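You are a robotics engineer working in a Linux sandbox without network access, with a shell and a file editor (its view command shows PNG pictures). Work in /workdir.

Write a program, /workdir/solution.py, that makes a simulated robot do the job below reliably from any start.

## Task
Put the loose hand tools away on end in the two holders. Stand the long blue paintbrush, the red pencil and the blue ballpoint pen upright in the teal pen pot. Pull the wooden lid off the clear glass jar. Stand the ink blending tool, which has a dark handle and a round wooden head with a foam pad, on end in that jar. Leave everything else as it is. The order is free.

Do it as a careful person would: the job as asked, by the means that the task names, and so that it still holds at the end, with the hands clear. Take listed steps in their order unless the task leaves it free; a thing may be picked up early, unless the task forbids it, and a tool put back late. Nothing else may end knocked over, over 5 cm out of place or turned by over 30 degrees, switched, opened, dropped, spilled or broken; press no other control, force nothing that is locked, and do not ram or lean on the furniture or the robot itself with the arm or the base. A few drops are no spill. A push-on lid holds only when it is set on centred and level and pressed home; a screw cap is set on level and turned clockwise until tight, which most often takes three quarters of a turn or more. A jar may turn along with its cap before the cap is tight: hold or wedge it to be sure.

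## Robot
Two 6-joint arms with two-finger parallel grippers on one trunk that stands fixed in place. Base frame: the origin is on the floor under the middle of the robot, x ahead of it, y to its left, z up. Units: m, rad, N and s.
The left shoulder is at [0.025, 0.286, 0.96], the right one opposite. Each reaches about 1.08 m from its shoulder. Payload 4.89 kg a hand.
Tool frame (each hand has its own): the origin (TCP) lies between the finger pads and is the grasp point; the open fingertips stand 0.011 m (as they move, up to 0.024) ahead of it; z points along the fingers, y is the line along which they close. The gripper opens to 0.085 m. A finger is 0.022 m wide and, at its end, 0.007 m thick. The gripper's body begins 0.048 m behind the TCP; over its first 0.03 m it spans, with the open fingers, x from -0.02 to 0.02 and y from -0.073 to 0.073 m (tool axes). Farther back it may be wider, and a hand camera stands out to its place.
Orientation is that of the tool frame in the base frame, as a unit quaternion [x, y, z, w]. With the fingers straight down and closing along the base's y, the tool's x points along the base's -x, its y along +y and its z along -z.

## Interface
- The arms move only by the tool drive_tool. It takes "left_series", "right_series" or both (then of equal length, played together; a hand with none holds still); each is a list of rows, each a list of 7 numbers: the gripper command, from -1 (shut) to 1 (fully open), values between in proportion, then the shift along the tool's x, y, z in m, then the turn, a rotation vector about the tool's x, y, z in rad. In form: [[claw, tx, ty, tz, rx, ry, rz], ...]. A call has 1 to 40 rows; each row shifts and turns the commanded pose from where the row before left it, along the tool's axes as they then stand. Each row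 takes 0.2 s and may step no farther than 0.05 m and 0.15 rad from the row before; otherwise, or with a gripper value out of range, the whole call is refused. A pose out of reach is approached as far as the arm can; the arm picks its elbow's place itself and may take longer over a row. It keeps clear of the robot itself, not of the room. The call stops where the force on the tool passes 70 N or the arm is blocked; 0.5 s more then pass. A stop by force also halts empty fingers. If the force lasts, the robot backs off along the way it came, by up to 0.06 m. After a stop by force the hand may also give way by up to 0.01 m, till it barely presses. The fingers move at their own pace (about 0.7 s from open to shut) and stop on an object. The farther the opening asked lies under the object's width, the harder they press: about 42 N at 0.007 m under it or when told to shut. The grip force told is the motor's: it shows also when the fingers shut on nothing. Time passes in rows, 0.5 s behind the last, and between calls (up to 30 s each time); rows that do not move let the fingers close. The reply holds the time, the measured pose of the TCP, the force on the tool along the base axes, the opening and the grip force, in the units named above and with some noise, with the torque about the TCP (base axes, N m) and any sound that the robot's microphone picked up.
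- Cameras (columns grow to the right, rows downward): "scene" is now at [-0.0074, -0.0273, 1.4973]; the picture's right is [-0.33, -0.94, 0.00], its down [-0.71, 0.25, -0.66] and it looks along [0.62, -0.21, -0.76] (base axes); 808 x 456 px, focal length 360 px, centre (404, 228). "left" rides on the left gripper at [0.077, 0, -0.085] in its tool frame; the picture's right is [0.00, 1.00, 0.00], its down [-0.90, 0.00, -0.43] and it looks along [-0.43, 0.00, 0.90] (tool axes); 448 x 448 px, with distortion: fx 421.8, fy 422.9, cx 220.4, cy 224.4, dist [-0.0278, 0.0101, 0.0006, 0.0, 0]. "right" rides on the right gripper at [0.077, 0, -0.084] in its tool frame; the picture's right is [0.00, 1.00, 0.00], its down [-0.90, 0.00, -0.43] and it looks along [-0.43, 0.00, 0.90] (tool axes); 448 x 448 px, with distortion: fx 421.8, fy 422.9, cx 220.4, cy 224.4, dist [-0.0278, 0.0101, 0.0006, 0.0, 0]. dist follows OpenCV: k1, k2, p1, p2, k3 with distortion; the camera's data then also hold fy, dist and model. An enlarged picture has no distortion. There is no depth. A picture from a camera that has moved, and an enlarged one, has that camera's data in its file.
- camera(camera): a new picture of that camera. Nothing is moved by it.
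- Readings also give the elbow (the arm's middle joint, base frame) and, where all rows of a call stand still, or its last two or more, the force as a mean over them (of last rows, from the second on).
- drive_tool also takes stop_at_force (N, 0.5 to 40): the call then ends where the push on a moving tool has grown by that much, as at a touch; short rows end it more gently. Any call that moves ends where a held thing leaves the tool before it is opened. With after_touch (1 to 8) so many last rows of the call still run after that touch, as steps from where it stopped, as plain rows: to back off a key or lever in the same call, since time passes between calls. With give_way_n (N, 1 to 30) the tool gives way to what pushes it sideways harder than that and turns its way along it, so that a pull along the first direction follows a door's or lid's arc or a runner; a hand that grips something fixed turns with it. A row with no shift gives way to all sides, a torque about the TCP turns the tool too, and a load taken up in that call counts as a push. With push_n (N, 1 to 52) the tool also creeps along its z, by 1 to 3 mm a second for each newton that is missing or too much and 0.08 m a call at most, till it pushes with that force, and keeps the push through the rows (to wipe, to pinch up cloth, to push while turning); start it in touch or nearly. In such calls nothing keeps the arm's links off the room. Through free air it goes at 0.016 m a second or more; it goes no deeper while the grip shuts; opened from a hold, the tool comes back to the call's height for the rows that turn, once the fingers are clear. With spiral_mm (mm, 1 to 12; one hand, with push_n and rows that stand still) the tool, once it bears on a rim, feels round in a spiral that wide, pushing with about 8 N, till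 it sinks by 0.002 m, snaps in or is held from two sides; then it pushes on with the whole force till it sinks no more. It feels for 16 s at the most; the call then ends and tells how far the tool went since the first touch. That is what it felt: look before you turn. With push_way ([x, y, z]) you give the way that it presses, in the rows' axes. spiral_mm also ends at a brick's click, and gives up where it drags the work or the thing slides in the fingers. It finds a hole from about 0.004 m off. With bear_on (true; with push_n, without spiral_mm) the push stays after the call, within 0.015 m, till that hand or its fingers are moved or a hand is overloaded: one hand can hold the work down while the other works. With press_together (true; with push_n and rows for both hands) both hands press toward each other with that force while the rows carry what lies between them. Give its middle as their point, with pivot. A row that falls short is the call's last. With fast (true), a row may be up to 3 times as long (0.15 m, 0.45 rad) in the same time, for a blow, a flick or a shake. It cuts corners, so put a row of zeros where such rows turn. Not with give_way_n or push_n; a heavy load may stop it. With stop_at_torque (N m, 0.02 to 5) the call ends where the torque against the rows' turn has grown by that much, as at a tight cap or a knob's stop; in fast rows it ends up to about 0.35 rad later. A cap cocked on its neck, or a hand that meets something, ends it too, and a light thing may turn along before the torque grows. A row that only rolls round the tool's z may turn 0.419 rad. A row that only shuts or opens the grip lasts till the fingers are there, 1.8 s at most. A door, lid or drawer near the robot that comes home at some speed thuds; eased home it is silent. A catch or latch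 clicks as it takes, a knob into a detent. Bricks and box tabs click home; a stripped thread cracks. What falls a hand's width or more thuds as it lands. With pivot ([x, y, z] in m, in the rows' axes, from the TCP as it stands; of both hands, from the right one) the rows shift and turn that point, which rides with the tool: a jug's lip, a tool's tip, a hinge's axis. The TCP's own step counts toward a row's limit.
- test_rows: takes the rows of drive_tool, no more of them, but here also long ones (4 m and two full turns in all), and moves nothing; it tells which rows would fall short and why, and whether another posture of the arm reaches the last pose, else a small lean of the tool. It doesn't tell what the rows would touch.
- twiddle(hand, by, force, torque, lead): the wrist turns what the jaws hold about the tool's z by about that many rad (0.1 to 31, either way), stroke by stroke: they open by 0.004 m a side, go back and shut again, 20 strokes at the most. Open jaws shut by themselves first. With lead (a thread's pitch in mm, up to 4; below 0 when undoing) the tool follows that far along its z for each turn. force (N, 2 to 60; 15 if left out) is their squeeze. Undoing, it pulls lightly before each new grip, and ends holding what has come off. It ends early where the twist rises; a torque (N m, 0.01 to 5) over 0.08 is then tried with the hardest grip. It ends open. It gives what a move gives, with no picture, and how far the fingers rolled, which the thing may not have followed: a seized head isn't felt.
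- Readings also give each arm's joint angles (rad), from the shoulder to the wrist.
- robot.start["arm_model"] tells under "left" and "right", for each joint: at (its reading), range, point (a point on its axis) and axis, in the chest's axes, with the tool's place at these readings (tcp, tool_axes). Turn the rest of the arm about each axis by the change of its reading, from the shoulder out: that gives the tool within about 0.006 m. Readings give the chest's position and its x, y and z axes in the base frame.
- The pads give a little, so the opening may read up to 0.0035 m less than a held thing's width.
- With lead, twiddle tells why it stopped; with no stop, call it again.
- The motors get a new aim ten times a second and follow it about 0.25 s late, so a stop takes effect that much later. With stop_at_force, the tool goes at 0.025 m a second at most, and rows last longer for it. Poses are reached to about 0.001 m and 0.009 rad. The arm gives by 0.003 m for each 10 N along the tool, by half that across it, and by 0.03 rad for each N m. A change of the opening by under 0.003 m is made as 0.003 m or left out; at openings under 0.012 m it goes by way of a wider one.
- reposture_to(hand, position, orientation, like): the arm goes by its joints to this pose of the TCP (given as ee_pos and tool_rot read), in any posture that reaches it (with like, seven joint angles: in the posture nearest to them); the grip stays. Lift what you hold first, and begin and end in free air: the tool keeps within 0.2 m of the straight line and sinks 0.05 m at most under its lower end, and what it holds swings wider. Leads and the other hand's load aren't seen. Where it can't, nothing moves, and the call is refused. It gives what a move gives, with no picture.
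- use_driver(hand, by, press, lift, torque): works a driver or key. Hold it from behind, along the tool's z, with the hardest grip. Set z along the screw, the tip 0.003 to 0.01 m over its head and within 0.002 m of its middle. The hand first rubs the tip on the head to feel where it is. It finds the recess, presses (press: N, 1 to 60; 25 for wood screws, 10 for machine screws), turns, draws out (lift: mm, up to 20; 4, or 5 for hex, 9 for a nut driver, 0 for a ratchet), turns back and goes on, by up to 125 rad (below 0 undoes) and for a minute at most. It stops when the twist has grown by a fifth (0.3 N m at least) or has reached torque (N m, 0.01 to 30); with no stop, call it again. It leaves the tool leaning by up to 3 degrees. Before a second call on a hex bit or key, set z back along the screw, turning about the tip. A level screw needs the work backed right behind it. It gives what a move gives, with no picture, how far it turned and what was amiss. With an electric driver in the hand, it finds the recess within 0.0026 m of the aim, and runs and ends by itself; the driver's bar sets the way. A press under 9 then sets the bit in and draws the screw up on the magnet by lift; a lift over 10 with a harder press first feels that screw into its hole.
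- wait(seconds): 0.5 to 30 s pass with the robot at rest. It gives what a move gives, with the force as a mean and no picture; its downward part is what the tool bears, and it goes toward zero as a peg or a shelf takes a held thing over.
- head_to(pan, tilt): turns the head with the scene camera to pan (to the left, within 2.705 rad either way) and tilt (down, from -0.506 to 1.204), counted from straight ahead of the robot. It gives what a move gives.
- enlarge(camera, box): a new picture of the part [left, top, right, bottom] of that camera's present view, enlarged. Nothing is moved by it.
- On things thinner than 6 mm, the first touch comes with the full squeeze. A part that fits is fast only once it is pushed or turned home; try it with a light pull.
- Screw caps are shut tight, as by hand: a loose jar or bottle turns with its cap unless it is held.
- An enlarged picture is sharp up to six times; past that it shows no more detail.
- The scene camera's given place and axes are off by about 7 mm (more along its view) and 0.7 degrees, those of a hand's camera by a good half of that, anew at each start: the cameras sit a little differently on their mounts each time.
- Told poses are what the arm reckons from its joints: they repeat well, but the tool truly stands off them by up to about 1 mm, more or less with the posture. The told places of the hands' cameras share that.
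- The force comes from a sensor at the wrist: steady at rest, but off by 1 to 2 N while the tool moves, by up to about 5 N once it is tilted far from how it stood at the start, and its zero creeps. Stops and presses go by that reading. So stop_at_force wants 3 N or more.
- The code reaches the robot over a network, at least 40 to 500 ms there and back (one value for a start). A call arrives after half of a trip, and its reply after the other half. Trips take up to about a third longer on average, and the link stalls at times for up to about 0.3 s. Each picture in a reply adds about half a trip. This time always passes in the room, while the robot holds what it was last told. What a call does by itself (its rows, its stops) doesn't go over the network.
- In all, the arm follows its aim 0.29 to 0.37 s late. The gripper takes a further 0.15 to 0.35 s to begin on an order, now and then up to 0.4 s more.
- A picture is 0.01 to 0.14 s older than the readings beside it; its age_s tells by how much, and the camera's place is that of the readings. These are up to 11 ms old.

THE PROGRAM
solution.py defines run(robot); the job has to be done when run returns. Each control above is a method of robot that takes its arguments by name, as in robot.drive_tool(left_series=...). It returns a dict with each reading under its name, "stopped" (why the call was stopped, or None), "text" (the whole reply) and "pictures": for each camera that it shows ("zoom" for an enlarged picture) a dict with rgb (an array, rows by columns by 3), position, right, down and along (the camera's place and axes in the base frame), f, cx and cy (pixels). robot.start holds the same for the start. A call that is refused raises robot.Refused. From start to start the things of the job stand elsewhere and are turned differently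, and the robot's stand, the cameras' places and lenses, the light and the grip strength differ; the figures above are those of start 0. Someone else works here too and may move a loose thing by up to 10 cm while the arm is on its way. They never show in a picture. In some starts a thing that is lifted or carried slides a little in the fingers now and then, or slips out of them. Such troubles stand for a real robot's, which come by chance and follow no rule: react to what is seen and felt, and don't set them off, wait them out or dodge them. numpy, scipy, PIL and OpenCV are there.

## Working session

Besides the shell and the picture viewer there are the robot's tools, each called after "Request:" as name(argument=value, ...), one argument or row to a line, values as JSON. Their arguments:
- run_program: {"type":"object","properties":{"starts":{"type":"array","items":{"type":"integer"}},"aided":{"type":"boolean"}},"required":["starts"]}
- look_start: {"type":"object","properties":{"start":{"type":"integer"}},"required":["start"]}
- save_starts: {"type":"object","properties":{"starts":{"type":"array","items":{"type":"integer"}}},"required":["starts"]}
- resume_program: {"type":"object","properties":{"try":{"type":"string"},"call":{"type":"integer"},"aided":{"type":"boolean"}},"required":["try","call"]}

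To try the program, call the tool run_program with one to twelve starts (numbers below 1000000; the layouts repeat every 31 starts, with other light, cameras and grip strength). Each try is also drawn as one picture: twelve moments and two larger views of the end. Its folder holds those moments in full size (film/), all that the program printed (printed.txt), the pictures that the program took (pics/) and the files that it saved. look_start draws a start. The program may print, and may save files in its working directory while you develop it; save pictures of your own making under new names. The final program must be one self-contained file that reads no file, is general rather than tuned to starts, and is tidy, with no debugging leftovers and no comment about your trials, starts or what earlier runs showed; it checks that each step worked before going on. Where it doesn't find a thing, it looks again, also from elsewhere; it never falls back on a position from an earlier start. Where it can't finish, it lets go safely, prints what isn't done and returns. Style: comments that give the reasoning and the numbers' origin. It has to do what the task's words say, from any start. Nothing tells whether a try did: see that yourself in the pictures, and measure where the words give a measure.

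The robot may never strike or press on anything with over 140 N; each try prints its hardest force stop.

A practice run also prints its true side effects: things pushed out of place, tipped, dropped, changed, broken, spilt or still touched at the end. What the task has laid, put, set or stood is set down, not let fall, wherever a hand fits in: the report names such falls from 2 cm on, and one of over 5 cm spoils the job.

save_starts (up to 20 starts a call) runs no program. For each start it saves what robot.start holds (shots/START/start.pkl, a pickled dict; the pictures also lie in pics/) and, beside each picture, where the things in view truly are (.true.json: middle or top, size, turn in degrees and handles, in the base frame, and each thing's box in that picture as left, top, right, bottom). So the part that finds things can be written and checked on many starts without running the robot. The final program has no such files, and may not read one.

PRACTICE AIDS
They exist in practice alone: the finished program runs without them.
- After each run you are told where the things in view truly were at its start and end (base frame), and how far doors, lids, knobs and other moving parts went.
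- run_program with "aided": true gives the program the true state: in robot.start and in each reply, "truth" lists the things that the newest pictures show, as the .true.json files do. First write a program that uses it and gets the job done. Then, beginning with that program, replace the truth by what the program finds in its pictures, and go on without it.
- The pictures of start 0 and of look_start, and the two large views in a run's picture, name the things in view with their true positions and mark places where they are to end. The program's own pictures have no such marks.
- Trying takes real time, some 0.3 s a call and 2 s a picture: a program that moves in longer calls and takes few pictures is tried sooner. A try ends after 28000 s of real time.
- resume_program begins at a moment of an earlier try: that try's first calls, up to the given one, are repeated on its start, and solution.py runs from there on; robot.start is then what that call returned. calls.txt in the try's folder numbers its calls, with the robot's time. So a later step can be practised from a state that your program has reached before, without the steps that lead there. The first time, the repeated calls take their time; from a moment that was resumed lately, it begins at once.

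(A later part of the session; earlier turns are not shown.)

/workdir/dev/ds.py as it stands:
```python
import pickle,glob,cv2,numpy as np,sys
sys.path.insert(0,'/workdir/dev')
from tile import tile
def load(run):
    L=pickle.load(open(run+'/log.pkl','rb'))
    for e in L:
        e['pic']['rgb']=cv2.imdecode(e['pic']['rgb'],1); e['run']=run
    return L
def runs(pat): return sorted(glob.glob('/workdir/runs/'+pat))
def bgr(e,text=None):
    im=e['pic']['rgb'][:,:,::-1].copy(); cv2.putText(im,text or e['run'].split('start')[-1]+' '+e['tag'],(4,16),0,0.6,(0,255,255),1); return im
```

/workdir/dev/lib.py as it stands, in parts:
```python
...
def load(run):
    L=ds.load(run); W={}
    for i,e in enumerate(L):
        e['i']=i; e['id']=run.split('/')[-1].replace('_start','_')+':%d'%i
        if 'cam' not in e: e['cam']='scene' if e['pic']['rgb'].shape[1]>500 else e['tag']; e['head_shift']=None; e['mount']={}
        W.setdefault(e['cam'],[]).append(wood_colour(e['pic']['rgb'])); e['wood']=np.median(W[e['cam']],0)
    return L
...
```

```bash
cd /workdir; cat src/70_job.py
```

```text
# ---------------------------------------------------------------------------------------------
# The job.
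# ---------------------------------------------------------------------------------------------

class Job:
    """Surveys the table, does the next step that is still open, and so on until none is left."""

    MOST_TRIES = 7          # of one step

    def __init__(self, robot):
        self.room = Room()
        self.rig = Rig(robot, self.room)
        self.planner = Planner(self.rig)
        self.eyes = Eyes(self.rig, self.planner)
        self.held = {}              # by hand: the tool in it and its line in the hand's frame
        self.jar_home = None        # where the jar stood, as long as it has been carried off
        self.checked = False        # whether both holders were looked at since the last step

    # ----- Small moves

    def set_down(self, hand, pose, window):
        """Lower the hand until it touches, which has to be within a window round this pose."""
        touched = self.rig.feel(hand, shifted(pose, -window * UP), 2 * window)
        early = self.rig.pose(hand)[2, 3] - pose[2, 3]
        if not touched or early > window:
            raise Trouble(f"the {hand} hand met {'something too soon' if touched else 'nothing'} on its way down")

    def expect_grip(self, hand, width, what):
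        """The pads give by up to 0.0035 m, and a tapered thing is gripped a little off its place."""
        if abs(self.rig.width(hand) - width) > min(0.006, 0.7 * width):
            raise Trouble(f"the {what} is not in the {hand} hand")

    def release(self, hand, opening):
        self.rig.grip(hand, opening)
        self.rig.load[hand] = EMPTY
        self.held.pop(hand, None)

    def hold(self, hand, tool, held):
        self.held[hand] = tool, held
        self.rig.load[hand] = tool.spheres(held)

    # ----- The jar

    def enclose(self, hand, pose, run):
        """Slide the open fingers over the jar along their length, and grip.

        They clear it by only 0.0025 m a side. If one touches, the hand tries a little to the side.
        """
        for aside in (0, 0.002, -0.002, 0.004, -0.004):
            goal = shifted(pose, aside * pose[:3, 1])
            self.rig.glide(hand, backed(goal, run))
            if not self.rig.feel(hand, goal, run):
                self.rig.grip(hand, 0)
                self.expect_grip(hand, 2 * CAN_RADIUS, "jar")
                return
            self.rig.glide(hand, backed(goal, run))
        raise Trouble(f"the {hand} hand did not get round the jar")

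    def take_jar(self, hand, grip):
        """Grip the jar or its lid from above. Returns the wrist's force from before."""
        planned = self.room.cans["jar"].centre
        self.rig.asked[hand] = FULL_OPENING
        self.rig.travel(hand, backed(grip, 0.085))
        seen = self.eyes.spot_can([self.eyes.snap(hand)], "jar", planned, 0.03)
        if seen is None or flat_distance(seen, planned) > 0.015:
            raise Trouble("the jar is not where it was")
        shift = seen - planned
        empty = self.rig.force(hand)
        self.enclose(hand, shifted(grip, shift), 0.032 if self.room.jar_is_open() else 0.023)
        return empty

    def carry_jar(self, hand, way):
        """Carry the gripped jar low along a way and stand it at its end."""
        start, can = self.rig.pose(hand), self.room.cans["jar"]
        stations = [shifted(start, point - can.centre + LIFT * UP) for point in [can.centre, *way[1:]]]
        try:
            self.rig.glide(hand, stations[0], 0.1)
            path = np.concatenate([straight(a, b) for a, b in zip(stations, stations[1:])])
            if self.rig.follow(hand, path, 0.35):
                raise Trouble("carrying the jar was stopped")
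            self.set_down(hand, shifted(stations[-1], -LIFT * UP), LIFT - 0.002)
            self.expect_grip(hand, 2 * CAN_RADIUS, "jar")
        finally:
            self.room.put_can("jar", can.centre + self.rig.pose(hand)[:3, 3] - start[:3, 3], can.bore < 0)

    def open_jar(self):
        rig, room = self.rig, self.room
        self.eyes.inspect("jar")
        self.rig.park_both()
        if room.jar_is_open():
            return
        plan = self.planner.opening()
        if plan is None:
            raise Trouble("the hands cannot both get at the jar")
        top, side = plan.top_hand, OTHER[plan.top_hand]
        empty = self.take_jar(top, plan.grip)
        if len(plan.way) > 1:
            if self.jar_home is None:
                self.jar_home = room.cans["jar"].centre
            self.carry_jar(top, plan.way)
        centre = room.cans["jar"].centre
        side_grip = shifted(plan.side, centre - plan.way[-1])
        rig.asked[side] = FULL_OPENING
        rig.travel(side, backed(side_grip, SIDE_RUN))
        self.enclose(side, side_grip, 0.045)

        grip = rig.pose(top)
        self.eyes.lid_pulled = True
        rig.glide(top, shifted(grip, PULL * UP), 0.08)
        self.expect_grip(top, 2 * CAN_RADIUS, "lid")
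        self.release(side, FULL_OPENING)
        rig.glide(side, backed(rig.pose(side), SIDE_RUN))
        # The lid weighs 0.5 N, and 3.3 N with the jar hanging from it.
        if empty[2] - rig.force(top)[2] > 1.9:
            raise Trouble("the lid did not come off")
        room.put_can("jar", centre)
        rig.park(side)
        self.lay_lid(top, grip, plan.way)

    def lay_lid(self, hand, grip, way):
        """`grip` is the pose in which the hand held the lid on the jar. The jar's way back stays free."""
        rig, centre = self.rig, self.room.cans["jar"].centre
        middle = centre + (HEIGHT["closed jar"] - HEIGHT["lid"] / 2) * UP
        ring = to_local(grip, middle + (CAN_RADIUS - HEIGHT["lid"] / 2) * heading(circle(8)))
        rig.load[hand] = np.column_stack([ring, np.full(len(ring), HEIGHT["lid"] / 2)])
        home = [] if self.jar_home is None else [self.jar_home]
        rest = self.planner.lid_rest(hand, grip, centre, home + way + [centre])
        if rest is None:
            raise Trouble("there is no place for the lid")
        rig.travel(hand, shifted(rest, 0.06 * UP), 0.5)
        self.set_down(hand, rest, 0.012)
        self.expect_grip(hand, 2 * CAN_RADIUS, "lid")
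        self.room.put_can("lid", to_base(rig.pose(hand), ring.mean(0)))
        self.release(hand, FULL_OPENING)
        rig.glide(hand, backed(rig.pose(hand), 0.05))

    def return_jar(self):
        self.eyes.inspect("jar")
        self.rig.park_both()
        if flat_distance(self.room.cans["jar"].centre, self.jar_home) > 0.02:
            plan = self.planner.jar_move(self.room.cans["jar"].centre, self.jar_home)
            if plan is None:
                raise Trouble("there is no way back for the jar")
            hand, grip, way = plan
            self.take_jar(hand, grip)
            self.carry_jar(hand, way)
            self.release(hand, FULL_OPENING)
            self.rig.glide(hand, backed(self.rig.pose(hand), 0.06))
        self.jar_home = None

    # ----- The tools

    def pick(self, tool, pinch):
        """Pinch a lying tool off the table and lift it."""
        rig, hand, line = self.rig, pinch.hand, self.room.tools[tool.name][1]
        opening, width = working_opening(tool, pinch.along), 2 * tool.radius(pinch.along)
        rig.asked[hand] = opening
        rig.travel(hand, shifted(pick_pose(tool, line, pinch), HOVER * UP))
        line, score = find_again(self.eyes.snap(hand), tool, line)
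        if score < LEAST_PART_FIT:
            raise Trouble(f"the {tool.name} is not where it was")
        pose = pick_pose(tool, line, pinch)
        rig.glide(hand, shifted(pose, (HOVER - 0.01) * UP))
        # The table is felt for. The fingers then rise by as much as they grow in closing, and 0.001 m.
        rise = (tip_ahead(width) - tip_ahead(opening)) * np.cos(pinch.tilt) + 0.001
        self.set_down(hand, shifted(pose, -rise * UP), 0.005)
        rig.glide(hand, shifted(pose, max(rig.pose(hand)[2, 3] + rise - pose[2, 3], 0) * UP), 0.1)
        rig.grip(hand, 0)
        self.expect_grip(hand, width, tool.name)
        self.hold(hand, tool, line_to_local(pose, line))
        del self.room.tools[tool.name]
        rig.glide(hand, shifted(pose, 0.03 * UP), 0.2)
        self.expect_grip(hand, width, tool.name)

    def take(self, tool, taking, pinch=None):
        """Take a tool deep between the pads: from the other hand's pinch, or else from where it stands."""
        rig, (hand, hold, roll), giver = self.rig, taking, OTHER[taking.hand]
        line = line_to_base(rig.pose(giver), self.held[giver][1]) if pinch else self.room.tools[tool.name][1]
        opening = rig.asked[hand] = working_opening(tool, tool.grip)
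        rig.travel(hand, backed(holding(line, hold, roll), TAKE_RUN))
        # A pinched tool that is still there is within a few mm of its place. This hand sees it
        # nearly end on and could not tell that better.
        if pinch:
            self.expect_grip(giver, 2 * tool.radius(pinch.along), tool.name)
        else:
            line, score = find_again(self.eyes.snap(hand), tool, line)
            if score < LEAST_PART_FIT:
                raise Trouble(f"the {tool.name} is not where it was")
        pose = holding(line, hold, roll)
        rig.glide(hand, backed(pose, TAKE_RUN - 0.01))
        try:
            if rig.feel(hand, pose, 0.005):
                raise Trouble(f"the fingers met something at the {tool.name}")
            rig.grip(hand, 0)
            self.expect_grip(hand, 2 * tool.radius(tool.grip), tool.name)
        except Trouble:
            rig.grip(hand, opening)
            rig.line(hand, backed(pose, TAKE_RUN), 0.2)
            raise
        self.hold(hand, tool, hold)
        if pinch:
            self.release(giver, working_opening(tool, pinch.along))
            rig.glide(giver, backed(rig.pose(giver), HOVER))
            rig.park(giver)
        else:
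            del self.room.tools[tool.name]
            rig.glide(hand, shifted(pose, 0.03 * UP), 0.2)
        self.expect_grip(hand, 2 * tool.radius(tool.grip), tool.name)

    def grasp(self, tool):
        """Get a tool into a deep grip. Returns the hand, or None if it could only be laid in a freer place."""
        line = self.room.tools[tool.name][1]
        if stands(line):
            taking = self.planner.taking(tool, line)
            if taking:
                self.take(tool, taking)
                return taking.hand
        elif plan := self.planner.handover(tool, line):
            self.pick(tool, plan.pinch)
            self.rig.travel(plan.pinch.hand, plan.offer, 0.6)
            self.take(tool, plan.taking, plan.pinch)
            return plan.taking.hand
        elif pinches := self.planner.pinches(tool, line):
            self.pick(tool, pinches[0][1])
            self.let_go(pinches[0][1].hand)
            return None
        raise Trouble(f"no hand can take the {tool.name}")

    def insert(self, hand):
        """Stand the held tool in its holder."""
        rig, (tool, held) = self.rig, self.held[hand]
        width = rig.width(hand)
        plan = self.planner.insertion(hand, tool, held, rig.pose(hand))
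        # The tool may slide on the way, or the holder be moved: look until a look changes little.
        for _ in range(4):
            if not np.isfinite(plan.cost):
                raise Trouble(f"the {tool.name} cannot be brought into the {tool.holder}")
            rig.travel(hand, plan.above, 0.5)
            held = self.eyes.watch(hand, tool, held)
            self.hold(hand, tool, held)
            rig.park(OTHER[hand])
            plan = self.planner.insertion(hand, tool, held, rig.pose(hand), plan.choice)
            if np.isfinite(plan.cost) and len(straight(rig.pose(hand), plan.above)) < 5:
                break
        else:
            raise Trouble(f"the {tool.name} did not settle over the {tool.holder}")
        rig.glide(hand, plan.above)
        try:
            self.set_down(hand, plan.down, 0.018)
            self.expect_grip(hand, width, tool.name)
        except Trouble:
            rig.line(hand, plan.above, 0.2)
            raise
        shift = (rig.pose(hand)[2, 3] - plan.down[2, 3] + 0.0005) * UP
        rig.glide(hand, shifted(plan.leaned, shift), 0.15)
        self.room.tools[tool.name] = tool, line_to_base(plan.leaned, held)
        self.release(hand, release_opening(tool))
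        rig.glide(hand, shifted(plan.away, shift), 0.15)

    def put_away(self, tool):
        """Take a tool from the table to its holder."""
        for name in (tool.holder, tool.name):
            self.eyes.inspect(name)
        self.rig.park_both()
        hand = self.grasp(tool)
        if hand:
            self.insert(hand)
            self.rig.park(hand)
            self.eyes.check_holder(tool.holder)

    # ----- The whole

    def let_go(self, hand):
        """Put down what a hand still holds, open it and draw it clear."""
        rig = self.rig
        if rig.asked[hand] == 0 and rig.width(hand) > 0.002:
            if hand in self.held:
                with contextlib.suppress(Trouble):      # failing that, it is put down where it is
                    rig.park(OTHER[hand])
                    pose = self.planner.laying(hand, *self.held[hand])
                    if pose is not None:
                        rig.travel(hand, shifted(pose, HOVER * UP), 0.5)
            pose = rig.pose(hand)
            rig.feel(hand, shifted(pose, (TABLE - pose[2, 3]) * UP), 0.0)
        if rig.asked[hand] == 0:
            self.release(hand, min(rig.width(hand) + 0.012, FULL_OPENING))
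        rig.draw_clear(hand)

    def check(self):
        for holder in ("jar", "pot"):
            self.eyes.check_holder(holder)
        self.checked = True

    def open_steps(self):
        """What is left to do, in the best order: a description, an action and whether it can be done now."""
        room, steps = self.room, []
        if self.eyes.head_shift is None:
            steps.append(("calibrate the cameras", self.eyes.align, True))
        for tool in TOOLS:
            if tool.name not in room.tools:         # hidden from the head; the arms must know to avoid it
                steps.append((f"find the {tool.name}", functools.partial(self.eyes.inspect, tool.name), True))
        if not room.jar_is_open():
            steps.append(("pull the lid off the jar", self.open_jar, True))
        if self.jar_home is not None:
            steps.append(("put the jar back in its place", self.return_jar, True))
        for tool in TOOLS:
            if tool.name not in room.inside(tool.holder):
                ready = room.jar_is_open() if tool.holder == "jar" else "pot" in room.cans
                steps.append((f"stand the {tool.name} in the {tool.holder}",
                              functools.partial(self.put_away, tool), ready))
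        if not self.checked:
            steps.append(("take a last look at the holders", self.check, not steps))
        return steps

    def work(self):
        tries, failures = Counter(), Counter()
        while failures["survey the table"] < self.MOST_TRIES:
            name = "survey the table"
            try:
                self.rig.park_both()
                self.eyes.survey()
                steps = [step for step in self.open_steps() if step[2] and tries[step[0]] < self.MOST_TRIES]
                if not steps:
                    break
                # A step that keeps failing waits for the others, which may clear its way.
                name, action, _ = min(steps, key=lambda step: failures[step[0]] // 3)
                tries[name] += 1
                self.planner.whim, self.checked = 0.3 * failures[name], False
                action()
            except (Trouble, self.rig.robot.Refused) as trouble:
                print(f"Could not {name}: {trouble}")
                failures[name] += 1
                for hand in sorted(HANDS, key=lambda hand: hand in self.held):     # the empty one first
                    try:
                        self.let_go(hand)
                    except (Trouble, self.rig.robot.Refused) as more:
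                        print(f"Could not free the {hand} hand: {more}")
        left = [name for name, _, _ in self.open_steps()]
        print("Not done: " + "; ".join(left) if left else "The job is done.")


def run(robot):
    Job(robot).work()
```

```bash
cd /workdir; ls runs | tail -8; cat dev/wrap.py; cat runs/017_start17/printed.txt | head -20; grep -n -i -E "left the|Could|stopped" runs/017_start17/trace.txt | cut -c1-200 | head -30
```

```text
015_start114
015_start3
015_start5
016_start3
017_start14
017_start17
017_start23
017_start5


# ======================= development wrapper (not part of the program) =======================
import pickle, sys, time, traceback
np.set_printoptions(precision=4, suppress=True, linewidth=200)
TRUE_NAME = {'paintbrush': 'art brush', 'pot': 'teal pen pot', 'jar': 'glass storage jar', 'closed jar': 'lid'}
class Spy:
    def __init__(s, robot):
        s.r = robot; s.start = robot.start; s.Refused = robot.Refused; s.T = {}; s.log = []; s.n = 0; s.last = robot.start
        s.note(robot.start)
    def note(s, r):
        tr = r.get('truth') or []
        if isinstance(tr, dict): tr = tr.get('things', [])
        for t in tr: s.T[t['name']] = t
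    def __getattr__(s, k):
        f = getattr(s.r, k)
        def g(**kw):
            s.n += 1
            r = f(**kw); s.note(r)
            if 'left_ee_pos' in r: s.last = r
            if k in ('camera', 'enlarge'):
                p = dict(list(r['pictures'].values())[0]); p['rgb'] = cv2.imencode('.jpg', p['rgb'], [cv2.IMWRITE_JPEG_QUALITY, 98, cv2.IMWRITE_JPEG_SAMPLING_FACTOR, cv2.IMWRITE_JPEG_SAMPLING_FACTOR_444])[1]
                st = [fr.name for fr in traceback.extract_stack() if fr.name in ('survey','align','inspect','calibrate','watch','check_holder','pick','take','take_jar')]
                j = JOB[0]
                s.log.append(dict(n=s.n, tag='/'.join(st), cam=kw['camera'], pic=p, truth=dict(s.T), mount=dict(j.eyes.mount), head_shift=j.eyes.head_shift,
                                  poses={h: j.rig.pose(h) for h in HANDS}, held={h: (t.name, t not in TOOLS, tuple(l)) for h, (t, l) in j.held.items()},
                                  tools={n: (t not in TOOLS, tuple(l)) for n, (t, l) in j.room.tools.items()}, cans={n: tuple(c) for n, c in j.room.cans.items()}))
                say('pic', len(s.log) - 1, kw['camera'], '/'.join(st))
            elif r.get('stopped') or 'heard' in r.get('text', ''):
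                say('  stop', str(r.get('stopped'))[:60], [l for l in r['text'].split('\n') if 'heard' in l])
            return r
        return g
JOB = []; SPY = []; OUT = []
def say(*a):
    OUT.append('%3d %5.0f ' % (SPY[0].n, SPY[0].last.get('clock', 0)) + ' '.join(str(x) for x in a))
def true_c(name):
    t = SPY[0].T.get(TRUE_NAME.get(name, name))
    return None if t is None else np.array(t['centre'])
def err(p, name, k=2):
    c = true_c(name)
    return '' if c is None or p is None else 'err' + str(((np.asarray(p) - c)[:k] * 1000).round(1))
def hook(owner, name, after):
    f = owner[name] if isinstance(owner, dict) else getattr(owner, name)
    def g(*a, **k):
        t0 = time.process_time()
        r = f(*a, **k)
        try: after(r, time.process_time() - t0, *a, **k)
        except Exception as e: say('hook', name, repr(e))
        return r
    if isinstance(owner, dict): owner[name] = g
    else: setattr(owner, name, g)
G = globals(); SC = []
hook(G, 'find_centre', lambda r, t, *a, **k: SC.append(round(r[1], 2)))
def _can(r, t, s, pictures, kind, near, reach):
    say('  can', kind, SC[-len(pictures):], None if r is None else r[:2], err(r, kind), 'reach', np.max(reach))
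hook(Eyes, 'fit_can', _can)
def _tools(r, t, s, pictures, near, reach):
    say('  tools', ' | '.join('%s%s %s %s' % (n[:6], ' up' * stands(l), TS.get((n, l.foot.tobytes())), err(TOOL_NAMED[n].middle(l), n)) for n, l in r.items()), '%.1fs' % t)
TS = {}
def _ts(r, t, p, tool, *a, **k):
    if r[0] is not None: TS[tool.name, r[0].foot.tobytes()] = round(r[1], 2)
hook(G, 'find_lying', _ts); hook(G, 'find_standing', _ts)
hook(Eyes, 'spot_tools', _tools)
hook(G, 'find_again', lambda r, t, p, tool, line: say('  again', tool.name, round(r[1], 2), err(tool.middle(r[0]), tool.name), 'moved', ((tool.middle(r[0]) - tool.middle(line)) * 1000).round(1)))
hook(G, 'find_held', lambda r, t, p, tool, pose, e, part: say('  held', tool.name, round(r[1], 2), 'foot moved', ((r[0].foot - e.foot) * 1000).round(1), 'swing %.1f' % np.degrees(angle_between(r[0].axis, e.axis)), err(tool.middle(line_to_base(pose, r[0])), tool.name, 3), 'prior', err(tool.middle(line_to_base(pose, e)), tool.name, 3)))
hook(G, 'find_upright', lambda r, t, p, tool, c, e=None: say('  upright', tool.name, round(r[1], 2), 'lean %.0f' % np.degrees(angle_between(r[0].axis, UP)), err(tool.middle(r[0]), tool.name, 3), 'prior', err(tool.middle(e), tool.name, 3) if e else ''))
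hook(G, 'find_mount', lambda r, t, v, g: say('  mount', (r[0].ravel() * 1000).round(1), 'agree %.2f' % r[1], len(v), '%.1fs' % t))
hook(Eyes, 'measure_strip', lambda r, t, s, p: say('  strip %.3f %.3f' % (s.room.edge, s.room.back)))
hook(Rig, 'grip', lambda r, t, s, hand, o: say('  grip', hand, '%.3f -> %.4f' % (o, r)))
hook(Rig, 'feel', lambda r, t, s, hand, goal, last: say('  feel', hand, r, 'short', ((s.pose(hand) - goal)[:3, 3] * 1000).round(1), 'last %.0f' % (last * 1000), 'F', s.force(hand).round(1)))
hook(Planner, 'handover', lambda r, t, s, tool, line: say('  handover', tool.name, r and '%s @%.3f t%.1f f%d' % r.pinch, r and r.offer[:3, 3], r and 'slant %.2f roll %.1f' % (np.arcsin(-r.taking.hold.axis[0]), r.taking.roll), '%.1fs' % t))
hook(Planner, 'opening', lambda r, t, s: say('  opening', r and (r.top_hand, 'tilt %.2f' % angle_between(r.grip[:3, 2], -UP), [w[:2] for w in r.way]), '%.1fs' % t))
def announce(name):
    f = getattr(Job, name)
    def g(s, *a, **k):
        say(name.upper(), *[getattr(x, 'name', x if isinstance(x, str) else '') for x in a])
        try: return f(s, *a, **k)
        except Trouble as e:
            say('TROUBLE in', name, e); raise
    setattr(Job, name, g)
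for _n in ('open_jar', 'lay_lid', 'return_jar', 'put_away', 'pick', 'take', 'insert', 'let_go', 'check'): announce(_n)
def run(robot):
    for l in (JOB, SPY, OUT): l.clear()
    spy = Spy(robot); SPY.append(spy); t0 = time.time(); c0 = time.process_time()
    job = Job(spy); JOB.append(job)
    try: job.work()
    except Exception:
        OUT.append(traceback.format_exc()); print(traceback.format_exc()[-700:])
    print('calls', spy.n, 'pics', len(spy.log), 'real %.0f cpu %.0f' % (time.time() - t0, time.process_time() - c0))
    open('trace.txt', 'w').write('\n'.join(OUT) + '\n'); pickle.dump(spy.log, open('log.pkl', 'wb'))
Could not stand the pen in the pot: the right arm was stopped: stopped in row 17 (right hand): the held thing left the tool; the commanded pose is now the measured one
Could not stand the paintbrush in the pot: the left arm was stopped: stopped in row 4 (left hand): the held thing left the tool; the commanded pose is now the measured one
Could not stand the paintbrush in the pot: the left arm was stopped: stopped in row 22 (left hand): the held thing left the tool; the commanded pose is now the measured one
The job is done.
calls 444 pics 86 real 1166 cpu 125
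42: 73   148   stop stopped in row 20 (right hand): the force on the tool change []
49: 88   190   stop stopped in row 18 (right hand): the force on the tool change []
67:110   248   stop stopped in row 9 (right hand): the force on the tool changed []
87:133   295   stop stopped in row 10 (left hand): the force on the tool changed []
98:158   361   stop stopped in row 18 (right hand): the force on the tool change []
120:185   417   stop stopped in row 9 (left hand): the force on the tool changed  []
128:202   454   stop stopped in row 17 (right hand): the held thing left the tool []
129:202   454 TROUBLE in insert the right arm was stopped: stopped in row 17 (right hand): the held thing left the tool; the commanded pose is now the measured one
130:202   454 TROUBLE in put_away the right arm was stopped: stopped in row 17 (right hand): the held thing left the tool; the commanded pose is now the measured one
151:226   506   stop stopped in row 10 (left hand): the force on the tool changed []
162:251   567   stop stopped in row 22 (right hand): the force on the tool change []
184:278   623   stop stopped in row 10 (left hand): the force on the tool changed []
195:304   690   stop stopped in row 20 (right hand): the force on the tool change []
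218:333   750   stop stopped in row 10 (left hand): the force on the tool changed []
221:338   758   stop stopped in row 4 (left hand): the held thing left the tool;  []
222:338   758 TROUBLE in put_away the left arm was stopped: stopped in row 4 (left hand): the held thing left the tool; the commanded pose is now the measured one
243:364   811   stop stopped in row 10 (left hand): the force on the tool changed []
246:369   822   stop stopped in row 22 (left hand): the held thing left the tool; []
247:369   822 TROUBLE in put_away the left arm was stopped: stopped in row 22 (left hand): the held thing left the tool; the commanded pose is now the measured one
268:395   874   stop stopped in row 10 (left hand): the force on the tool changed []
279:420   936   stop stopped in row 24 (right hand): the force on the tool change []
```

```bash
cd /workdir; cat dev/lib.py dev/show.py; cat dev/sim.py | head -150
```

```text
import glob,sys,time
sys.path.insert(0,'/workdir/dev')
exec(''.join(open(f).read() for f in sorted(glob.glob('/workdir/src/*.py'))))
import ds
from ds import *
np.set_printoptions(precision=3,suppress=True,linewidth=170)
TN={'art brush':BRUSH,'pencil':PENCIL,'pen':PEN,'ink blending tool':INK}
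def load(run):
    L=ds.load(run); W={}
    for i,e in enumerate(L):
        e['i']=i; e['id']=run.split('/')[-1].replace('_start','_')+':%d'%i
        if 'cam' not in e: e['cam']='scene' if e['pic']['rgb'].shape[1]>500 else e['tag']; e['head_shift']=None; e['mount']={}
        W.setdefault(e['cam'],[]).append(wood_colour(e['pic']['rgb'])); e['wood']=np.median(W[e['cam']],0)
    return L
def true_line(t):
    tool=TN[t['name']]; yaw=np.radians(t['yaw'])+{'pen':np.pi,'ink blending tool':np.pi/2}.get(t['name'],0)
    return tool.lying(np.array(t['centre']),yaw)
def pic(e):
    if e["cam"]=="scene": return Picture(e["pic"],e['wood']) if e["head_shift"] is None else Picture(e["pic"],e['wood'],e["head_shift"])
    if e['cam'] not in e['mount']: return Picture(e["pic"],e['wood'])
    m=e["mount"][e["cam"]]; m=m if m.ndim==2 else np.array([m,0*m])
    return Picture(e["pic"],e['wood'],*(m@e["poses"][e["cam"]][:3,:3].T))
def tc(e,n): return np.array(e['truth'][{'paintbrush':'art brush','pot':'teal pen pot','jar':'glass storage jar'}.get(n,n)]['centre'])
def get(*ids):
    C={}; out=[]
    for s in ids:
        r,i=s.split(':'); r=r.replace('_','_start')
        if r not in C: C[r]=load('/workdir/runs/'+r)
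        out.append(C[r][int(i)])
    return out
def vis(p): return np.clip(p.rgb,0,255).astype(np.uint8)[:,:,::-1].copy()
def lay(p,k): return cv2.cvtColor((p.layers[k]*255).astype(np.uint8),cv2.COLOR_GRAY2BGR)
def txt(im,t): cv2.putText(im,t,(4,16),0,0.6,(0,255,255),1); return im
import sys; sys.path.insert(0,'/workdir/dev')
from ds import *
# show.py run cols scale idx...
L=load(glob.glob('/workdir/runs/'+sys.argv[1]+'*')[0])
tile([bgr(L[int(i)],i+' '+L[int(i)]['tag']) for i in sys.argv[4:]],'/workdir/view/a.png',int(sys.argv[2]),float(sys.argv[3]))
"""kinematic stand-in: whole job with true perception; reports troubles, least clearances, loaded times"""
exec(open('/workdir/dev/lib.py').read())
import json,pickle,types,io,traceback
class Fake:
    class Refused(Exception): pass
    def __init__(s,start): s.start=start; s.r=dict(start); s.t=0; s.bad=[]; s.loaded={}
    def test_rows(s,**k): return {'text':'ok'}
    def drive_tool(s,left_series=None,right_series=None,**o):
        hand='left' if left_series else 'right'; rows=np.array(left_series or right_series); rig=s.rig
        assert len(rows)<=40 and np.linalg.norm(rows[:,1:4],axis=1).max()<=.05 and np.linalg.norm(rows[:,4:],axis=1).max()<=.15
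        P=rig.pose(hand); path=[]
        for r in rows:
            M=np.eye(4); M[:3,:3]=Rotation.from_rotvec(r[4:]).as_matrix(); M[:3,3]=r[1:4]; P=P@M; path.append(P)
        q,ok=rig.arms[hand].inverse(np.array(path)); s.t+=.2*len(rows)+.8
        st='/'.join(f.name for f in traceback.extract_stack() if f.name in ('open_jar','lay_lid','return_jar','pick','take','grasp','insert','let_go','watch','check_holder','inspect','park','travel','take_jar'))
        if len(rig.load[hand]): k=s.job.held[hand][0].name[:4]+('P' if 'grasp' in st else '') if hand in s.job.held else 'lid'; s.loaded[k]=s.loaded.get(k,0)+.2*len(rows)*(np.abs(rows[:,1:]).max()>0)
        lim=rig.arms[hand].limits; over=np.maximum(lim[:,0]-q,q-lim[:,1]).max()
        if over>.03: s.bad.append('limit %.2f j%d %s'%(over,np.maximum(lim[:,0]-q,q-lim[:,1]).max(0).argmax(),st))
        w=(rows[0,0]+1)/2*.085; r=dict(s.r); 
        if w>0: r[hand+'_grip_width']=w
        g=spheres_gap(*rig.arms[hand].spheres(q,gripper_spheres(rig.width(hand))),*rig.body(OTHER[hand],False)).min()
        if g<.003: s.bad.append('arms %.0f %s'%(g*1000,st))
        ig=[s.job.now]+['jar']*('jar' in st)+['lid']*('lay_lid' in st)
        g=rig.clearance(hand,q,load=EMPTY,ignore=ig,low=True,other=False).min()
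        if g<-.001: s.bad.append('room %.0f %s %s'%(g*1000,s.job.now,st))
        r.update({hand+'_joint angles':np.insert(q[-1],2,0),hand+'_ee_pos':P[:3,3],hand+'_tool_rot':Rotation.from_matrix(P[:3,:3]).as_quat(),'stopped':None})
        s.r=r; return r
def truth(s):
    T={}
    for c in ('scene','left','right'):
        for t in json.load(open(f'/workdir/shots/{s}/pics/000_{c}.true.json'))['things']: T[t['name']]=t
    return T
def main(seed):
    s=seed%31; T=truth(s); rnd=np.random.default_rng(seed)
    robot=Fake(pickle.load(open(f'/workdir/shots/{s}/start.pkl','rb'))); job=Job(robot); room,rig,eyes=job.room,job.rig,job.eyes; robot.rig=rig; robot.job=job; job.now=''
    room.edge=T['ink blending tool']['centre'][0]-0.165+rnd.normal(0,.004); room.back=room.edge+0.28
    room.put_can('pot',np.array(T['teal pen pot']['centre'])); room.put_can('jar',np.array(T['glass storage jar']['centre']),True)
    for n,tool in TN.items(): room.tools[tool.name]=(tool,true_line(T[n]))
    moved=''
    if seed>=31:      # someone has moved a thing
        for _ in range(300):
            n=rnd.choice(list(room.tools)+list(room.cans)); d=rnd.uniform(.04,.1)*heading(rnd.uniform(0,7))
            if n in room.cans:
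                c=room.cans[n].centre+d
                if room.free_radius(c,[n])>.05: room.put_can(n,c,n=='jar'); moved=n; break
            else:
                tool,l=room.tools[n]; l=tool.lying(tool.middle(l)+d,azimuth_of(l.axis)+rnd.normal(0,.3))
                if room.free_radius(tool.points(l),[n]).min()>.02: room.tools[n]=tool,l; moved=n; break
    eyes.head_shift=np.zeros(3); eyes.survey=lambda:None; pic0=types.SimpleNamespace(erase=lambda *a:0)
    eyes.snap=lambda h:types.SimpleNamespace(position=to_base(rig.pose(h),CAMERA_PLACE),erase=lambda *a:0); eyes.zoom=lambda p:(robot.bad.append('head view'),pic0)[1]
    def fit_can(pics,kind,near,reach):
        if kind=='closed jar' and reach==.015: return None
        return room.cans[kind.split()[-1]].centre
    eyes.fit_can=fit_can; eyes.spot_tools=lambda *a:{n:l for n,(t,l) in room.tools.items()}
    G=globals(); G['find_again']=lambda p,t,l:(l,1); G['find_held']=lambda p,t,pose,e,part:(e,1)
    def upright(p,tool,c,e):
        if tool is INK or flat_distance(e.foot,c)>.028: return e,1
        a=heading(azimuth_of(e.axis)+rnd.normal(0,.2)); f=c+FLOOR*UP-.032*a
        return (Line(f,unit(.066*a+.094*UP)),1) if rnd.random()<.7 else (e,1)
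    G['find_upright']=upright
    rig.feel=lambda h,goal,last:bool(rig.line(h,goal,.2)) if last else False
    job.set_down=lambda h,pose,w:rig.line(h,pose,.2)
    def eg(h,w,what): robot.r[h+'_grip_width']=w; rig.reading=robot.r
    job.expect_grip=eg
    pa=job.put_away
    def put_away(tool): job.now=tool.name; pa(tool)
    job.put_away=put_away
    t0=time.process_time(); out=io.StringIO()
    with contextlib.redirect_stdout(out):
        try: job.work()
        except Exception: print(traceback.format_exc()[-600:])
    txt=out.getvalue().replace('The job is done.\n','').replace('Could not ','').strip().replace('\n',' || ')
    return '%3d %-6s t%.0f cpu%.0f %s %s %s'%(seed,moved[:6],robot.t,time.process_time()-t0,' '.join('%s%.0f'%x for x in robot.loaded.items()),robot.bad or '',txt[:600])
if __name__=='__main__':
    import multiprocessing as mp
    a=sys.argv[1:]; seeds=range(int(a[1]),int(a[2])) if a[0]=='r' else [int(x) for x in a]
    with mp.Pool(2) as p:
        for o in p.imap(main,seeds): print(o,flush=True)
```

```bash
cd /workdir; cut -c1-210 runs/017_start17/trace.txt | sed -n 100,290p; ls runs/017_start17 runs/017_start17/film
```

```text
160   364   grip right 0.031 -> 0.0320
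166   374 pic 35 right check_holder
166   374   upright ink blending tool 0.99 lean 1 err[ 2.8 -5.8 -1.5] prior err[ 0.1 -1.7 -1.5]
169   378 pic 36 scene survey
170   378 pic 37 scene survey
171   378 pic 38 scene survey
171   378   strip 0.630 0.909
171   378   can pot [0.22, 0.84, 0.1] [ 0.8252 -0.1369] err[ 1.2 -1.9] reach 0.03
171   378   can jar [0.8, 0.81, 0.0] [ 0.8523 -0.4582] err[ 9.3 -4.2] reach 0.03
171   378   can lid [0.0, 0.67, 0.7] [ 0.8324 -0.001 ] err[ 0.4 -2. ] reach 0.03
171   378   tools pen 0.96 err[ 1.2 -0.7] | paintb 0.94 err[ 2.2 -2.9] | pencil 0.93 err[ 1.6 -3.4] 3.4s
171   378 PUT_AWAY pen
174   388 pic 39 right inspect
174   388   can pot [0.96] [ 0.8243 -0.1369] err[ 0.3 -1.9] reach 0.2
177   392 pic 40 right inspect
177   392   tools pen 0.94 err[ 0.2 -0.5] | pencil 0.77 err[-3.  -3.7] 1.4s
179   397   handover pen left @0.048 t0.0 f1 [ 0.68  -0.147  0.82 ] slant -0.85 roll 3.1 7.3s
179   397 PICK pen 
182   410 pic 41 left pick
182   410   again pen 0.93 err[-1.   0.3] moved [-1.2  0.8  0. ]
185   417   stop stopped in row 9 (left hand): the force on the tool changed  []
185   417   feel left True short [ 0.1 -0.6  5.2] last 10 F [0.  0.9 0.8]
187   421   grip left 0.000 -> 0.0100
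190   426 TAKE pen  
195   439   feel right False short [0.1 0.4 0. ] last 5 F [-0.7 -1.4 -1.8]
196   440   grip right 0.000 -> 0.0120
197   442   grip left 0.033 -> 0.0340
200   450 INSERT right
202   454   stop stopped in row 17 (right hand): the held thing left the tool []
202   454 TROUBLE in insert the right arm was stopped: stopped in row 17 (right hand): the held thing left the tool; the commanded pose is now the measured one
202   454 TROUBLE in put_away the right arm was stopped: stopped in row 17 (right hand): the held thing left the tool; the commanded pose is now the measured one
202   454 LET_GO left
203   458 LET_GO right
204   460   grip right 0.012 -> 0.0120
210   470 pic 42 scene survey
211   470 pic 43 scene survey
212   470 pic 44 scene survey
212   470   strip 0.630 0.909
212   470   can pot [0.22, 0.84, 0.1] [ 0.8249 -0.1367] err[ 0.9 -1.7] reach 0.03
212   470   can jar [0.81, 0.8, 0.0] [ 0.8443 -0.4544] err[ 1.3 -0.4] reach 0.03
212   470   can lid [0.0, 0.7, 0.7] [ 0.8322 -0.0019] err[ 0.2 -2.9] reach 0.03
212   470   tools pen 0.96 err[ 2.9 -0.9] | paintb 0.94 err[ 2.2 -2.9] | pencil 0.93 err[ 1.6 -3.4] 3.1s
212   470 PUT_AWAY pen
215   480 pic 45 right inspect
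215   480   can pot [0.75] [ 0.8248 -0.1369] err[ 0.8 -1.9] reach 0.2
218   483 pic 46 right inspect
218   483   tools pen 0.97 err[ 0.9 -0.9] 0.9s
220   488   handover pen left @0.028 t-0.3 f1 [ 0.7092 -0.134   0.8222] slant 0.55 roll 0.0 4.3s
220   488 PICK pen 
223   498 pic 47 left pick
223   498   again pen 0.9 err[ 2.7 -0.4] moved [1.7 0.5 0. ]
226   506   stop stopped in row 10 (left hand): the force on the tool changed []
226   506   feel left True short [0.3 0.1 5.1] last 10 F [1.  0.3 0.6]
228   509   grip left 0.000 -> 0.0092
231   513 TAKE pen  
236   525   feel right False short [ 0.6  0.3 -0.1] last 5 F [-2.1 -2.1 -3. ]
237   526   grip right 0.000 -> 0.0124
238   528   grip left 0.033 -> 0.0332
241   536 INSERT right
246   549 pic 48 left watch
246   549   can pot [0.93] [ 0.8241 -0.1346] err[0.1 0.4] reach 0.12
246   549   held pen 0.88 foot moved [ 0.7  0.  -0.4] swing 0.4 err[ 1.5 -0.8 -0.4] prior err[ 1.7 -1.  -0.4]
251   567   stop stopped in row 22 (right hand): the force on the tool change []
251   567   feel right True short [-0.7  0.6 17.5] last 36 F [2.2 1.1 3.8]
253   573   grip right 0.032 -> 0.0312
259   585 pic 49 right check_holder
259   585   upright pen 0.7 lean 21 err[5.5 3.5 7.3] prior err[13.4  9.2  8.1]
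262   590 pic 50 scene survey
263   590 pic 51 scene survey
264   590 pic 52 scene survey
264   590   strip 0.630 0.909
264   590   can pot [0.25, 0.73, 0.08] [ 0.8226 -0.1384] err[-1.4 -0.4] reach 0.03
264   590   can jar [0.81, 0.8, 0.0] [ 0.8444 -0.4545] err[ 1.4 -0.5] reach 0.03
264   590   can lid [0.0, 0.69, 0.71] [ 0.8313 -0.0015] err[-0.7 -2.5] reach 0.03
264   590   tools paintb 0.94 err[ 2.2 -2.9] | pencil 0.93 err[ 1.3 -3.5] 1.4s
264   590 PUT_AWAY pencil
267   597 pic 53 right inspect
267   597   can pot [0.91] [ 0.8244 -0.1397] err[ 0.4 -1.7] reach 0.2
270   601 pic 54 right inspect
270   601   tools pencil 0.92 err[-1.1 -2.5] 0.3s
272   606   handover pencil left @0.065 t0.0 f1 [ 0.7405 -0.0018  0.82  ] slant 0.55 roll 0.0 4.4s
272   606 PICK pencil 
275   616 pic 55 left pick
275   616   again pencil 0.9 err[-1.  -2.6] moved [ 0.1 -0.1  0. ]
278   623   stop stopped in row 10 (left hand): the force on the tool changed []
278   623   feel left True short [-0.2  0.3  5. ] last 10 F [ 0.5 -0.3 -0.1]
280   627   grip left 0.000 -> 0.0068
283   631 TAKE pencil  
288   644   feel right False short [-0.2 -0.2 -0.1] last 5 F [-0.3 -1.6 -0.7]
289   646   grip right 0.000 -> 0.0068
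290   647   grip left 0.031 -> 0.0308
293   655 INSERT right
299   671 pic 56 left watch
299   671   can pot [0.88] [ 0.8249 -0.1393] err[ 0.9 -1.3] reach 0.12
299   671   held pencil 0.78 foot moved [-1.   0.   1.9] swing 0.8 err[-0.2 -0.1  1.1] prior err[-0.8  0.2  2.2]
304   690   stop stopped in row 20 (right hand): the force on the tool change []
304   690   feel right True short [-0.3  0.2 19.3] last 36 F [1.6 0.7 4. ]
306   696   grip right 0.030 -> 0.0300
312   708 pic 57 left check_holder
312   708   upright pencil 0.95 lean 27 err[ 6.1 -2.9  0.6] prior err[-10.7 -22.2   6.3]
312   708   upright pen 0.65 lean 25 err[23.2  2.9  5.4] prior err[ 8.2 -1.3  7.3]
315   714 pic 58 scene survey
316   714 pic 59 scene survey
317   714 pic 60 scene survey
317   714   strip 0.630 0.909
317   714   can pot [0.22, 0.65, 0.0] [ 0.821  -0.1395] err[-2.  -1.5] reach 0.03
317   714   can jar [0.79, 0.81, 0.0] [ 0.8522 -0.4581] err[ 9.2 -4.1] reach 0.03
317   714   can lid [0.0, 0.67, 0.71] [ 0.8312 -0.0009] err[-0.8 -1.9] reach 0.03
317   714   tools paintb 0.95 err[ 2.2 -2.9] 0.9s
317   714 PUT_AWAY paintbrush
320   721 pic 61 right inspect
320   721   can pot [0.84] [ 0.8237 -0.14  ] err[ 0.7 -2. ] reach 0.2
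325   730 pic 62 left inspect
325   730   tools paintb 0.97 err[0.  0.2] 0.5s
327   735   handover paintbrush left @0.085 t0.0 f1 [0.78   0.2575 0.8199] slant -0.85 roll 3.1 4.3s
327   735 PICK paintbrush 
330   743 pic 63 left pick
330   743   again paintbrush 0.84 err[0.  0.3] moved [-0.  0.  0.]
333   750   stop stopped in row 10 (left hand): the force on the tool changed []
333   750   feel left True short [0.  0.3 5.2] last 10 F [0.8 0.  1.1]
335   754   grip left 0.000 -> 0.0072
338   758   stop stopped in row 4 (left hand): the held thing left the tool;  []
338   758 TROUBLE in put_away the left arm was stopped: stopped in row 4 (left hand): the held thing left the tool; the commanded pose is now the measured one
338   758 LET_GO right
339   761 LET_GO left
340   762   grip left 0.012 -> 0.0120
346   771 pic 64 scene survey
347   771 pic 65 scene survey
348   771 pic 66 scene survey
348   771   strip 0.630 0.909
348   771   can pot [0.25, 0.66, 0.0] [ 0.821  -0.1392] err[-2.  -1.2] reach 0.03
348   771   can jar [0.8, 0.81, 0.0] [ 0.8522 -0.4581] err[ 9.2 -4.1] reach 0.03
348   771   can lid [0.0, 0.67, 0.7] [ 0.8307 -0.0014] err[-1.3 -2.4] reach 0.03
348   771   tools paintb 0.94 err[ 2.8 -1.5] 1.2s
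348   771 PUT_AWAY paintbrush
351   779 pic 67 right inspect
351   779   can pot [0.59] [ 0.8243 -0.1399] err[ 1.3 -1.9] reach 0.2
356   789 pic 68 left inspect
356   789   tools paintb 0.97 err[0.1 1.3] 0.6s
358   795   handover paintbrush left @0.085 t0.0 f1 [0.78   0.2133 0.8514] slant 0.55 roll 1.6 4.1s
358   795 PICK paintbrush 
361   803 pic 69 left pick
361   803   again paintbrush 0.85 err[0.1 1.3] moved [0. 0. 0.]
364   811   stop stopped in row 10 (left hand): the force on the tool changed []
364   811   feel left True short [-0.1 -0.   5. ] last 10 F [0.9 0.3 0.3]
366   814   grip left 0.000 -> 0.0072
369   822   stop stopped in row 22 (left hand): the held thing left the tool; []
369   822 TROUBLE in put_away the left arm was stopped: stopped in row 22 (left hand): the held thing left the tool; the commanded pose is now the measured one
369   822 LET_GO right
370   825 LET_GO left
371   827   grip left 0.012 -> 0.0120
377   837 pic 70 scene survey
378   837 pic 71 scene survey
379   837 pic 72 scene survey
379   837   strip 0.630 0.909
379   837   can pot [0.25, 0.66, 0.0] [ 0.821  -0.1394] err[-2.  -1.4] reach 0.03
379   837   can jar [0.8, 0.79, 0.0] [ 0.8442 -0.4556] err[ 1.2 -1.6] reach 0.03
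379   837   can lid [0.0, 0.68, 0.7] [ 0.8317 -0.0015] err[-0.3 -2.5] reach 0.03
379   837   tools paintb 0.92 err[ 3.8 -0.5] 1.1s
379   837 PUT_AWAY paintbrush
382   844 pic 73 right inspect
382   844   can pot [0.87] [ 0.8238 -0.1394] err[ 0.8 -1.4] reach 0.2
387   853 pic 74 left inspect
387   853   tools paintb 0.99 err[1.6 1.5] 0.4s
389   858   handover paintbrush left @0.085 t-0.3 f-1 [0.7963 0.2583 0.8541] slant -0.85 roll 3.1 3.9s
389   858 PICK paintbrush 
392   866 pic 75 left pick
392   866   again paintbrush 0.99 err[1.6 1.5] moved [0. 0. 0.]
395   874   stop stopped in row 10 (left hand): the force on the tool changed []
395   874   feel left True short [ 0.3 -0.1  5.1] last 10 F [1.5 0.9 0. ]
397   877   grip left 0.000 -> 0.0068
400   882 TAKE paintbrush  
405   895   feel right False short [ 0.2 -0.5  0.3] last 5 F [-0.2 -0.3 -0.3]
406   897   grip right 0.000 -> 0.0088
407   899   grip left 0.031 -> 0.0308
410   904 INSERT right
415   915 pic 76 left watch
415   915   can pot [0.72] [ 0.8242 -0.1373] err[1.2 0.7] reach 0.12
415   915   held paintbrush 0.97 foot moved [1.8 0.  2. ] swing 1.0 err[ 1.4 -0.9 -0.7] prior err[ 1.  -0.2 -0.7]
420   936   stop stopped in row 24 (right hand): the force on the tool change []
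420   936   feel right True short [-0.1 -0.2 16.8] last 36 F [1.4 0.8 5.2]
422   942   grip right 0.030 -> 0.0300
428   956 pic 77 right check_holder
428   956   upright paintbrush 0.48 lean 14 err[ 5.6  9.3 17.1] prior err[-2.4 -7.1 14.3]
428   956   upright pencil 0.99 lean 26 err[ 5.6 -1.2  1.1] prior err[ 4.5 -2.6  0.6]
428   956   upright pen 0.61 lean 27 err[-12.5 -17.3   4.4] prior err[19.5  7.2  5.4]
431   962 pic 78 scene survey
432   962 pic 79 scene survey
433   962 pic 80 scene survey
433   962   strip 0.630 0.909
433   962   can pot [0.22, 0.59, 0.0] [ 0.8222 -0.1399] err[-1.8 -1.9] reach 0.03
runs/017_start17:
calls.txt
film
film.png
log.pkl
pics
printed.txt
solution.py
trace.txt

runs/017_start17/film:
00_0s.png
01_46s.png
02_81s.png
03_122s.png
04_182s.png
05_233s.png
06_329s.png
07_410s.png
08_567s.png
09_779s.png
10_866s.png
11_981s.png
```

```bash
cd /workdir; export OMP_NUM_THREADS=1 OPENBLAS_NUM_THREADS=1; cat dev/lean.py; python dev/lean.py '01[57]*' 2>&1 | cut -c1-200 | head -60; python - <<'E'
import pickle
L=pickle.load(open('/workdir/runs/017_start17/log.pkl','rb'))
for n in ('art brush','pen','pencil','teal pen pot','ink blending tool'): print(L[-1]['truth'][n])
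E
```

```text
import sys,pickle,glob,numpy as np
for run in sorted(glob.glob('/workdir/runs/'+sys.argv[1])):
    L=pickle.load(open(run+'/log.pkl','rb')); last={}
    print(run[-12:])
    for i,e in enumerate(L):
        if e['tag']!='check_holder': continue
        pot=np.array(e['truth']['teal pen pot']['centre']); s=''
        for n,m,Ln in (('pen','pen',.142),('pencil','pencil',.172),('art brush','paintbrush',.225)):
            t=e['truth'].get(n)
            if t and t['centre'][2]>.79 and m in e['tools']:
                foot,axis=e['tools'][m][1]; d=(np.array(t['centre'])-pot)[:2]*1000
                k=(t['tilt'],d.round().tolist())
                if last.get(n)!=k: s+=' | %s tilt %s yaw %s mid %s z %.3f (plan foot %s az %.0f)'%(n[-6:],t['tilt'],t['yaw'],d.round(),t['centre'][2],((foot-pot)[:2]*1000).round(),np.degrees(np.arctan2(axis[1],axis[0])))
                last[n]=k
        if s: print('  ',i,s)
s/015_start0
   41  | pen tilt 73 yaw -149.0 mid [13. 17.] z 0.831 (plan foot [-6.  4.] az 30)
   50  | pen tilt 72 yaw -143.0 mid [12. 19.] z 0.831 (plan foot [-2.  1.] az 33) | pencil tilt 81 yaw 44.0 mid [15.  8.] z 0.836 (plan foot [ 2. -7.] az 30)
   62  | pencil tilt 80 yaw 58.0 mid [22.  6.] z 0.839 (plan foot [-11. -28.] az 45) |  brush tilt 55 yaw -32.0 mid [ 24. -17.] z 0.857 (plan foot [-2. -9.] az -30)
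015_start114
   47  | pen tilt 106 yaw 122.0 mid [  5. -21.] z 0.831 (plan foot [-7. -1.] az -60)
   77  |  brush tilt 59 yaw -21.0 mid [30. -7.] z 0.857 (plan foot [1. 5.] az -30)
   86  | pen tilt 105 yaw 125.0 mid [  4. -23.] z 0.832 (plan foot [-5. -3.] az -60) | pencil tilt 79 yaw -120.0 mid [-18. -21.] z 0.846 (plan foot [-3.  4.] az -120) |  brush tilt 63 yaw -32.0 mid [ 
s/015_start3
   50  | pen tilt 107 yaw 169.0 mid [4. 1.] z 0.823 (plan foot [-5.  5.] az 0)
   59  | pen tilt 107 yaw 169.0 mid [5. 2.] z 0.823 (plan foot [-11.  20.] az -52) | pencil tilt 100 yaw -18.0 mid [ 13. -12.] z 0.836 (plan foot [-5. -5.] az -30)
   88  | pen tilt 101 yaw 176.0 mid [6. 9.] z 0.824 (plan foot [-7. 28.] az -60) | pencil tilt 105 yaw -12.0 mid [ 14. -14.] z 0.837 (plan foot [-13.  14.] az -34) |  brush tilt 97 yaw 139.0 mid [-22.
s/015_start5
   91  | pen tilt 57 yaw -146.0 mid [ 6. -2.] z 0.823 (plan foot [ 5. -4.] az 30)
   111  | pencil tilt 69 yaw -153.0 mid [-18.   0.] z 0.836 (plan foot [ 3. 13.] az -150)
/017_start14
   38  | pen tilt 58 yaw -120.0 mid [4. 4.] z 0.822 (plan foot [-2. -8.] az 60)
   52  | pen tilt 58 yaw -120.0 mid [5. 4.] z 0.822 (plan foot [-14. -28.] az 64) | pencil tilt 118 yaw 63.0 mid [ 1. 17.] z 0.836 (plan foot [-18.  -3.] az 90)
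   60  | pen tilt 58 yaw -121.0 mid [5. 3.] z 0.822 (plan foot [-16. -33.] az 55) | pencil tilt 119 yaw 63.0 mid [ 2. 16.] z 0.836 (plan foot [ -7. -36.] az 68) |  brush tilt 56 yaw -83.0 mid [ -8. -3
/017_start17
   49  | pen tilt 93 yaw -140.0 mid [5. 2.] z 0.823 (plan foot [-2. -0.] az 30)
   57  | pen tilt 102 yaw -149.0 mid [3. 4.] z 0.823 (plan foot [ 11. -23.] az 89) | pencil tilt 111 yaw 8.0 mid [22. -6.] z 0.840 (plan foot [-10. -16.] az -30)
   77  | pen tilt 103 yaw -155.0 mid [5. 0.] z 0.823 (plan foot [ 22. -22.] az 85) | pencil tilt 112 yaw 10.0 mid [22. -6.] z 0.840 (plan foot [-12. -16.] az 10) |  brush tilt 124 yaw -157.0 mid [-30.
/017_start23
   38  | pen tilt 107 yaw -169.0 mid [ 4. -1.] z 0.823 (plan foot [-3. -1.] az 30)
   46  | pen tilt 94 yaw -155.0 mid [ 7. -3.] z 0.823 (plan foot [ -9. -25.] az 44) | pencil tilt 78 yaw -92.0 mid [ -9. -16.] z 0.837 (plan foot [-11.   2.] az -90)
   54  | pen tilt 94 yaw -156.0 mid [ 6. -3.] z 0.823 (plan foot [ -3. -32.] az 53) |  brush tilt 124 yaw 151.0 mid [-26.  18.] z 0.856 (plan foot [9. 9.] az 150)
s/017_start5
   38  | pen tilt 71 yaw -147.0 mid [17. 12.] z 0.831 (plan foot [-3. -1.] az 30)
   46  | pen tilt 71 yaw -147.0 mid [18. 12.] z 0.831 (plan foot [1. 1.] az 33) | pencil tilt 55 yaw -52.0 mid [  9. -14.] z 0.836 (plan foot [-18.   3.] az -90)
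   54  | pen tilt 71 yaw -147.0 mid [17. 12.] z 0.831 (plan foot [5. 0.] az 36) | pencil tilt 55 yaw -55.0 mid [ 11. -12.] z 0.836 (plan foot [-5. 25.] az -59) |  brush tilt 85 yaw -167.0 mid [-27. -1
{'name': 'art brush', 'centre': [0.794, -0.144, 0.856], 'size': [0.225, 0.009, 0.01], 'yaw': -157.0, 'tilt': 124, 'foot_top_z': [0.76, 0.953]}
{'name': 'pen', 'centre': [0.829, -0.138, 0.823], 'size': [0.142, 0.012, 0.01], 'yaw': -155.0, 'tilt': 103, 'foot_top_z': [0.76, 0.886]}
{'name': 'pencil', 'centre': [0.846, -0.144, 0.84], 'size': [0.172, 0.008, 0.008], 'yaw': 10.0, 'tilt': 112, 'foot_top_z': [0.763, 0.918]}
{'name': 'teal pen pot', 'centre': [0.824, -0.138, 0.809], 'size': [0.08, 0.08, 0.098], 'yaw': -67.0, 'tilt': 0, 'foot_top_z': [0.76, 0.858]}
{'name': 'ink blending tool', 'centre': [0.848, -0.453, 0.805], 'size': [0.032, 0.032, 0.079], 'yaw': -154.0, 'tilt': 0, 'foot_top_z': [0.765, 0.844]}
```

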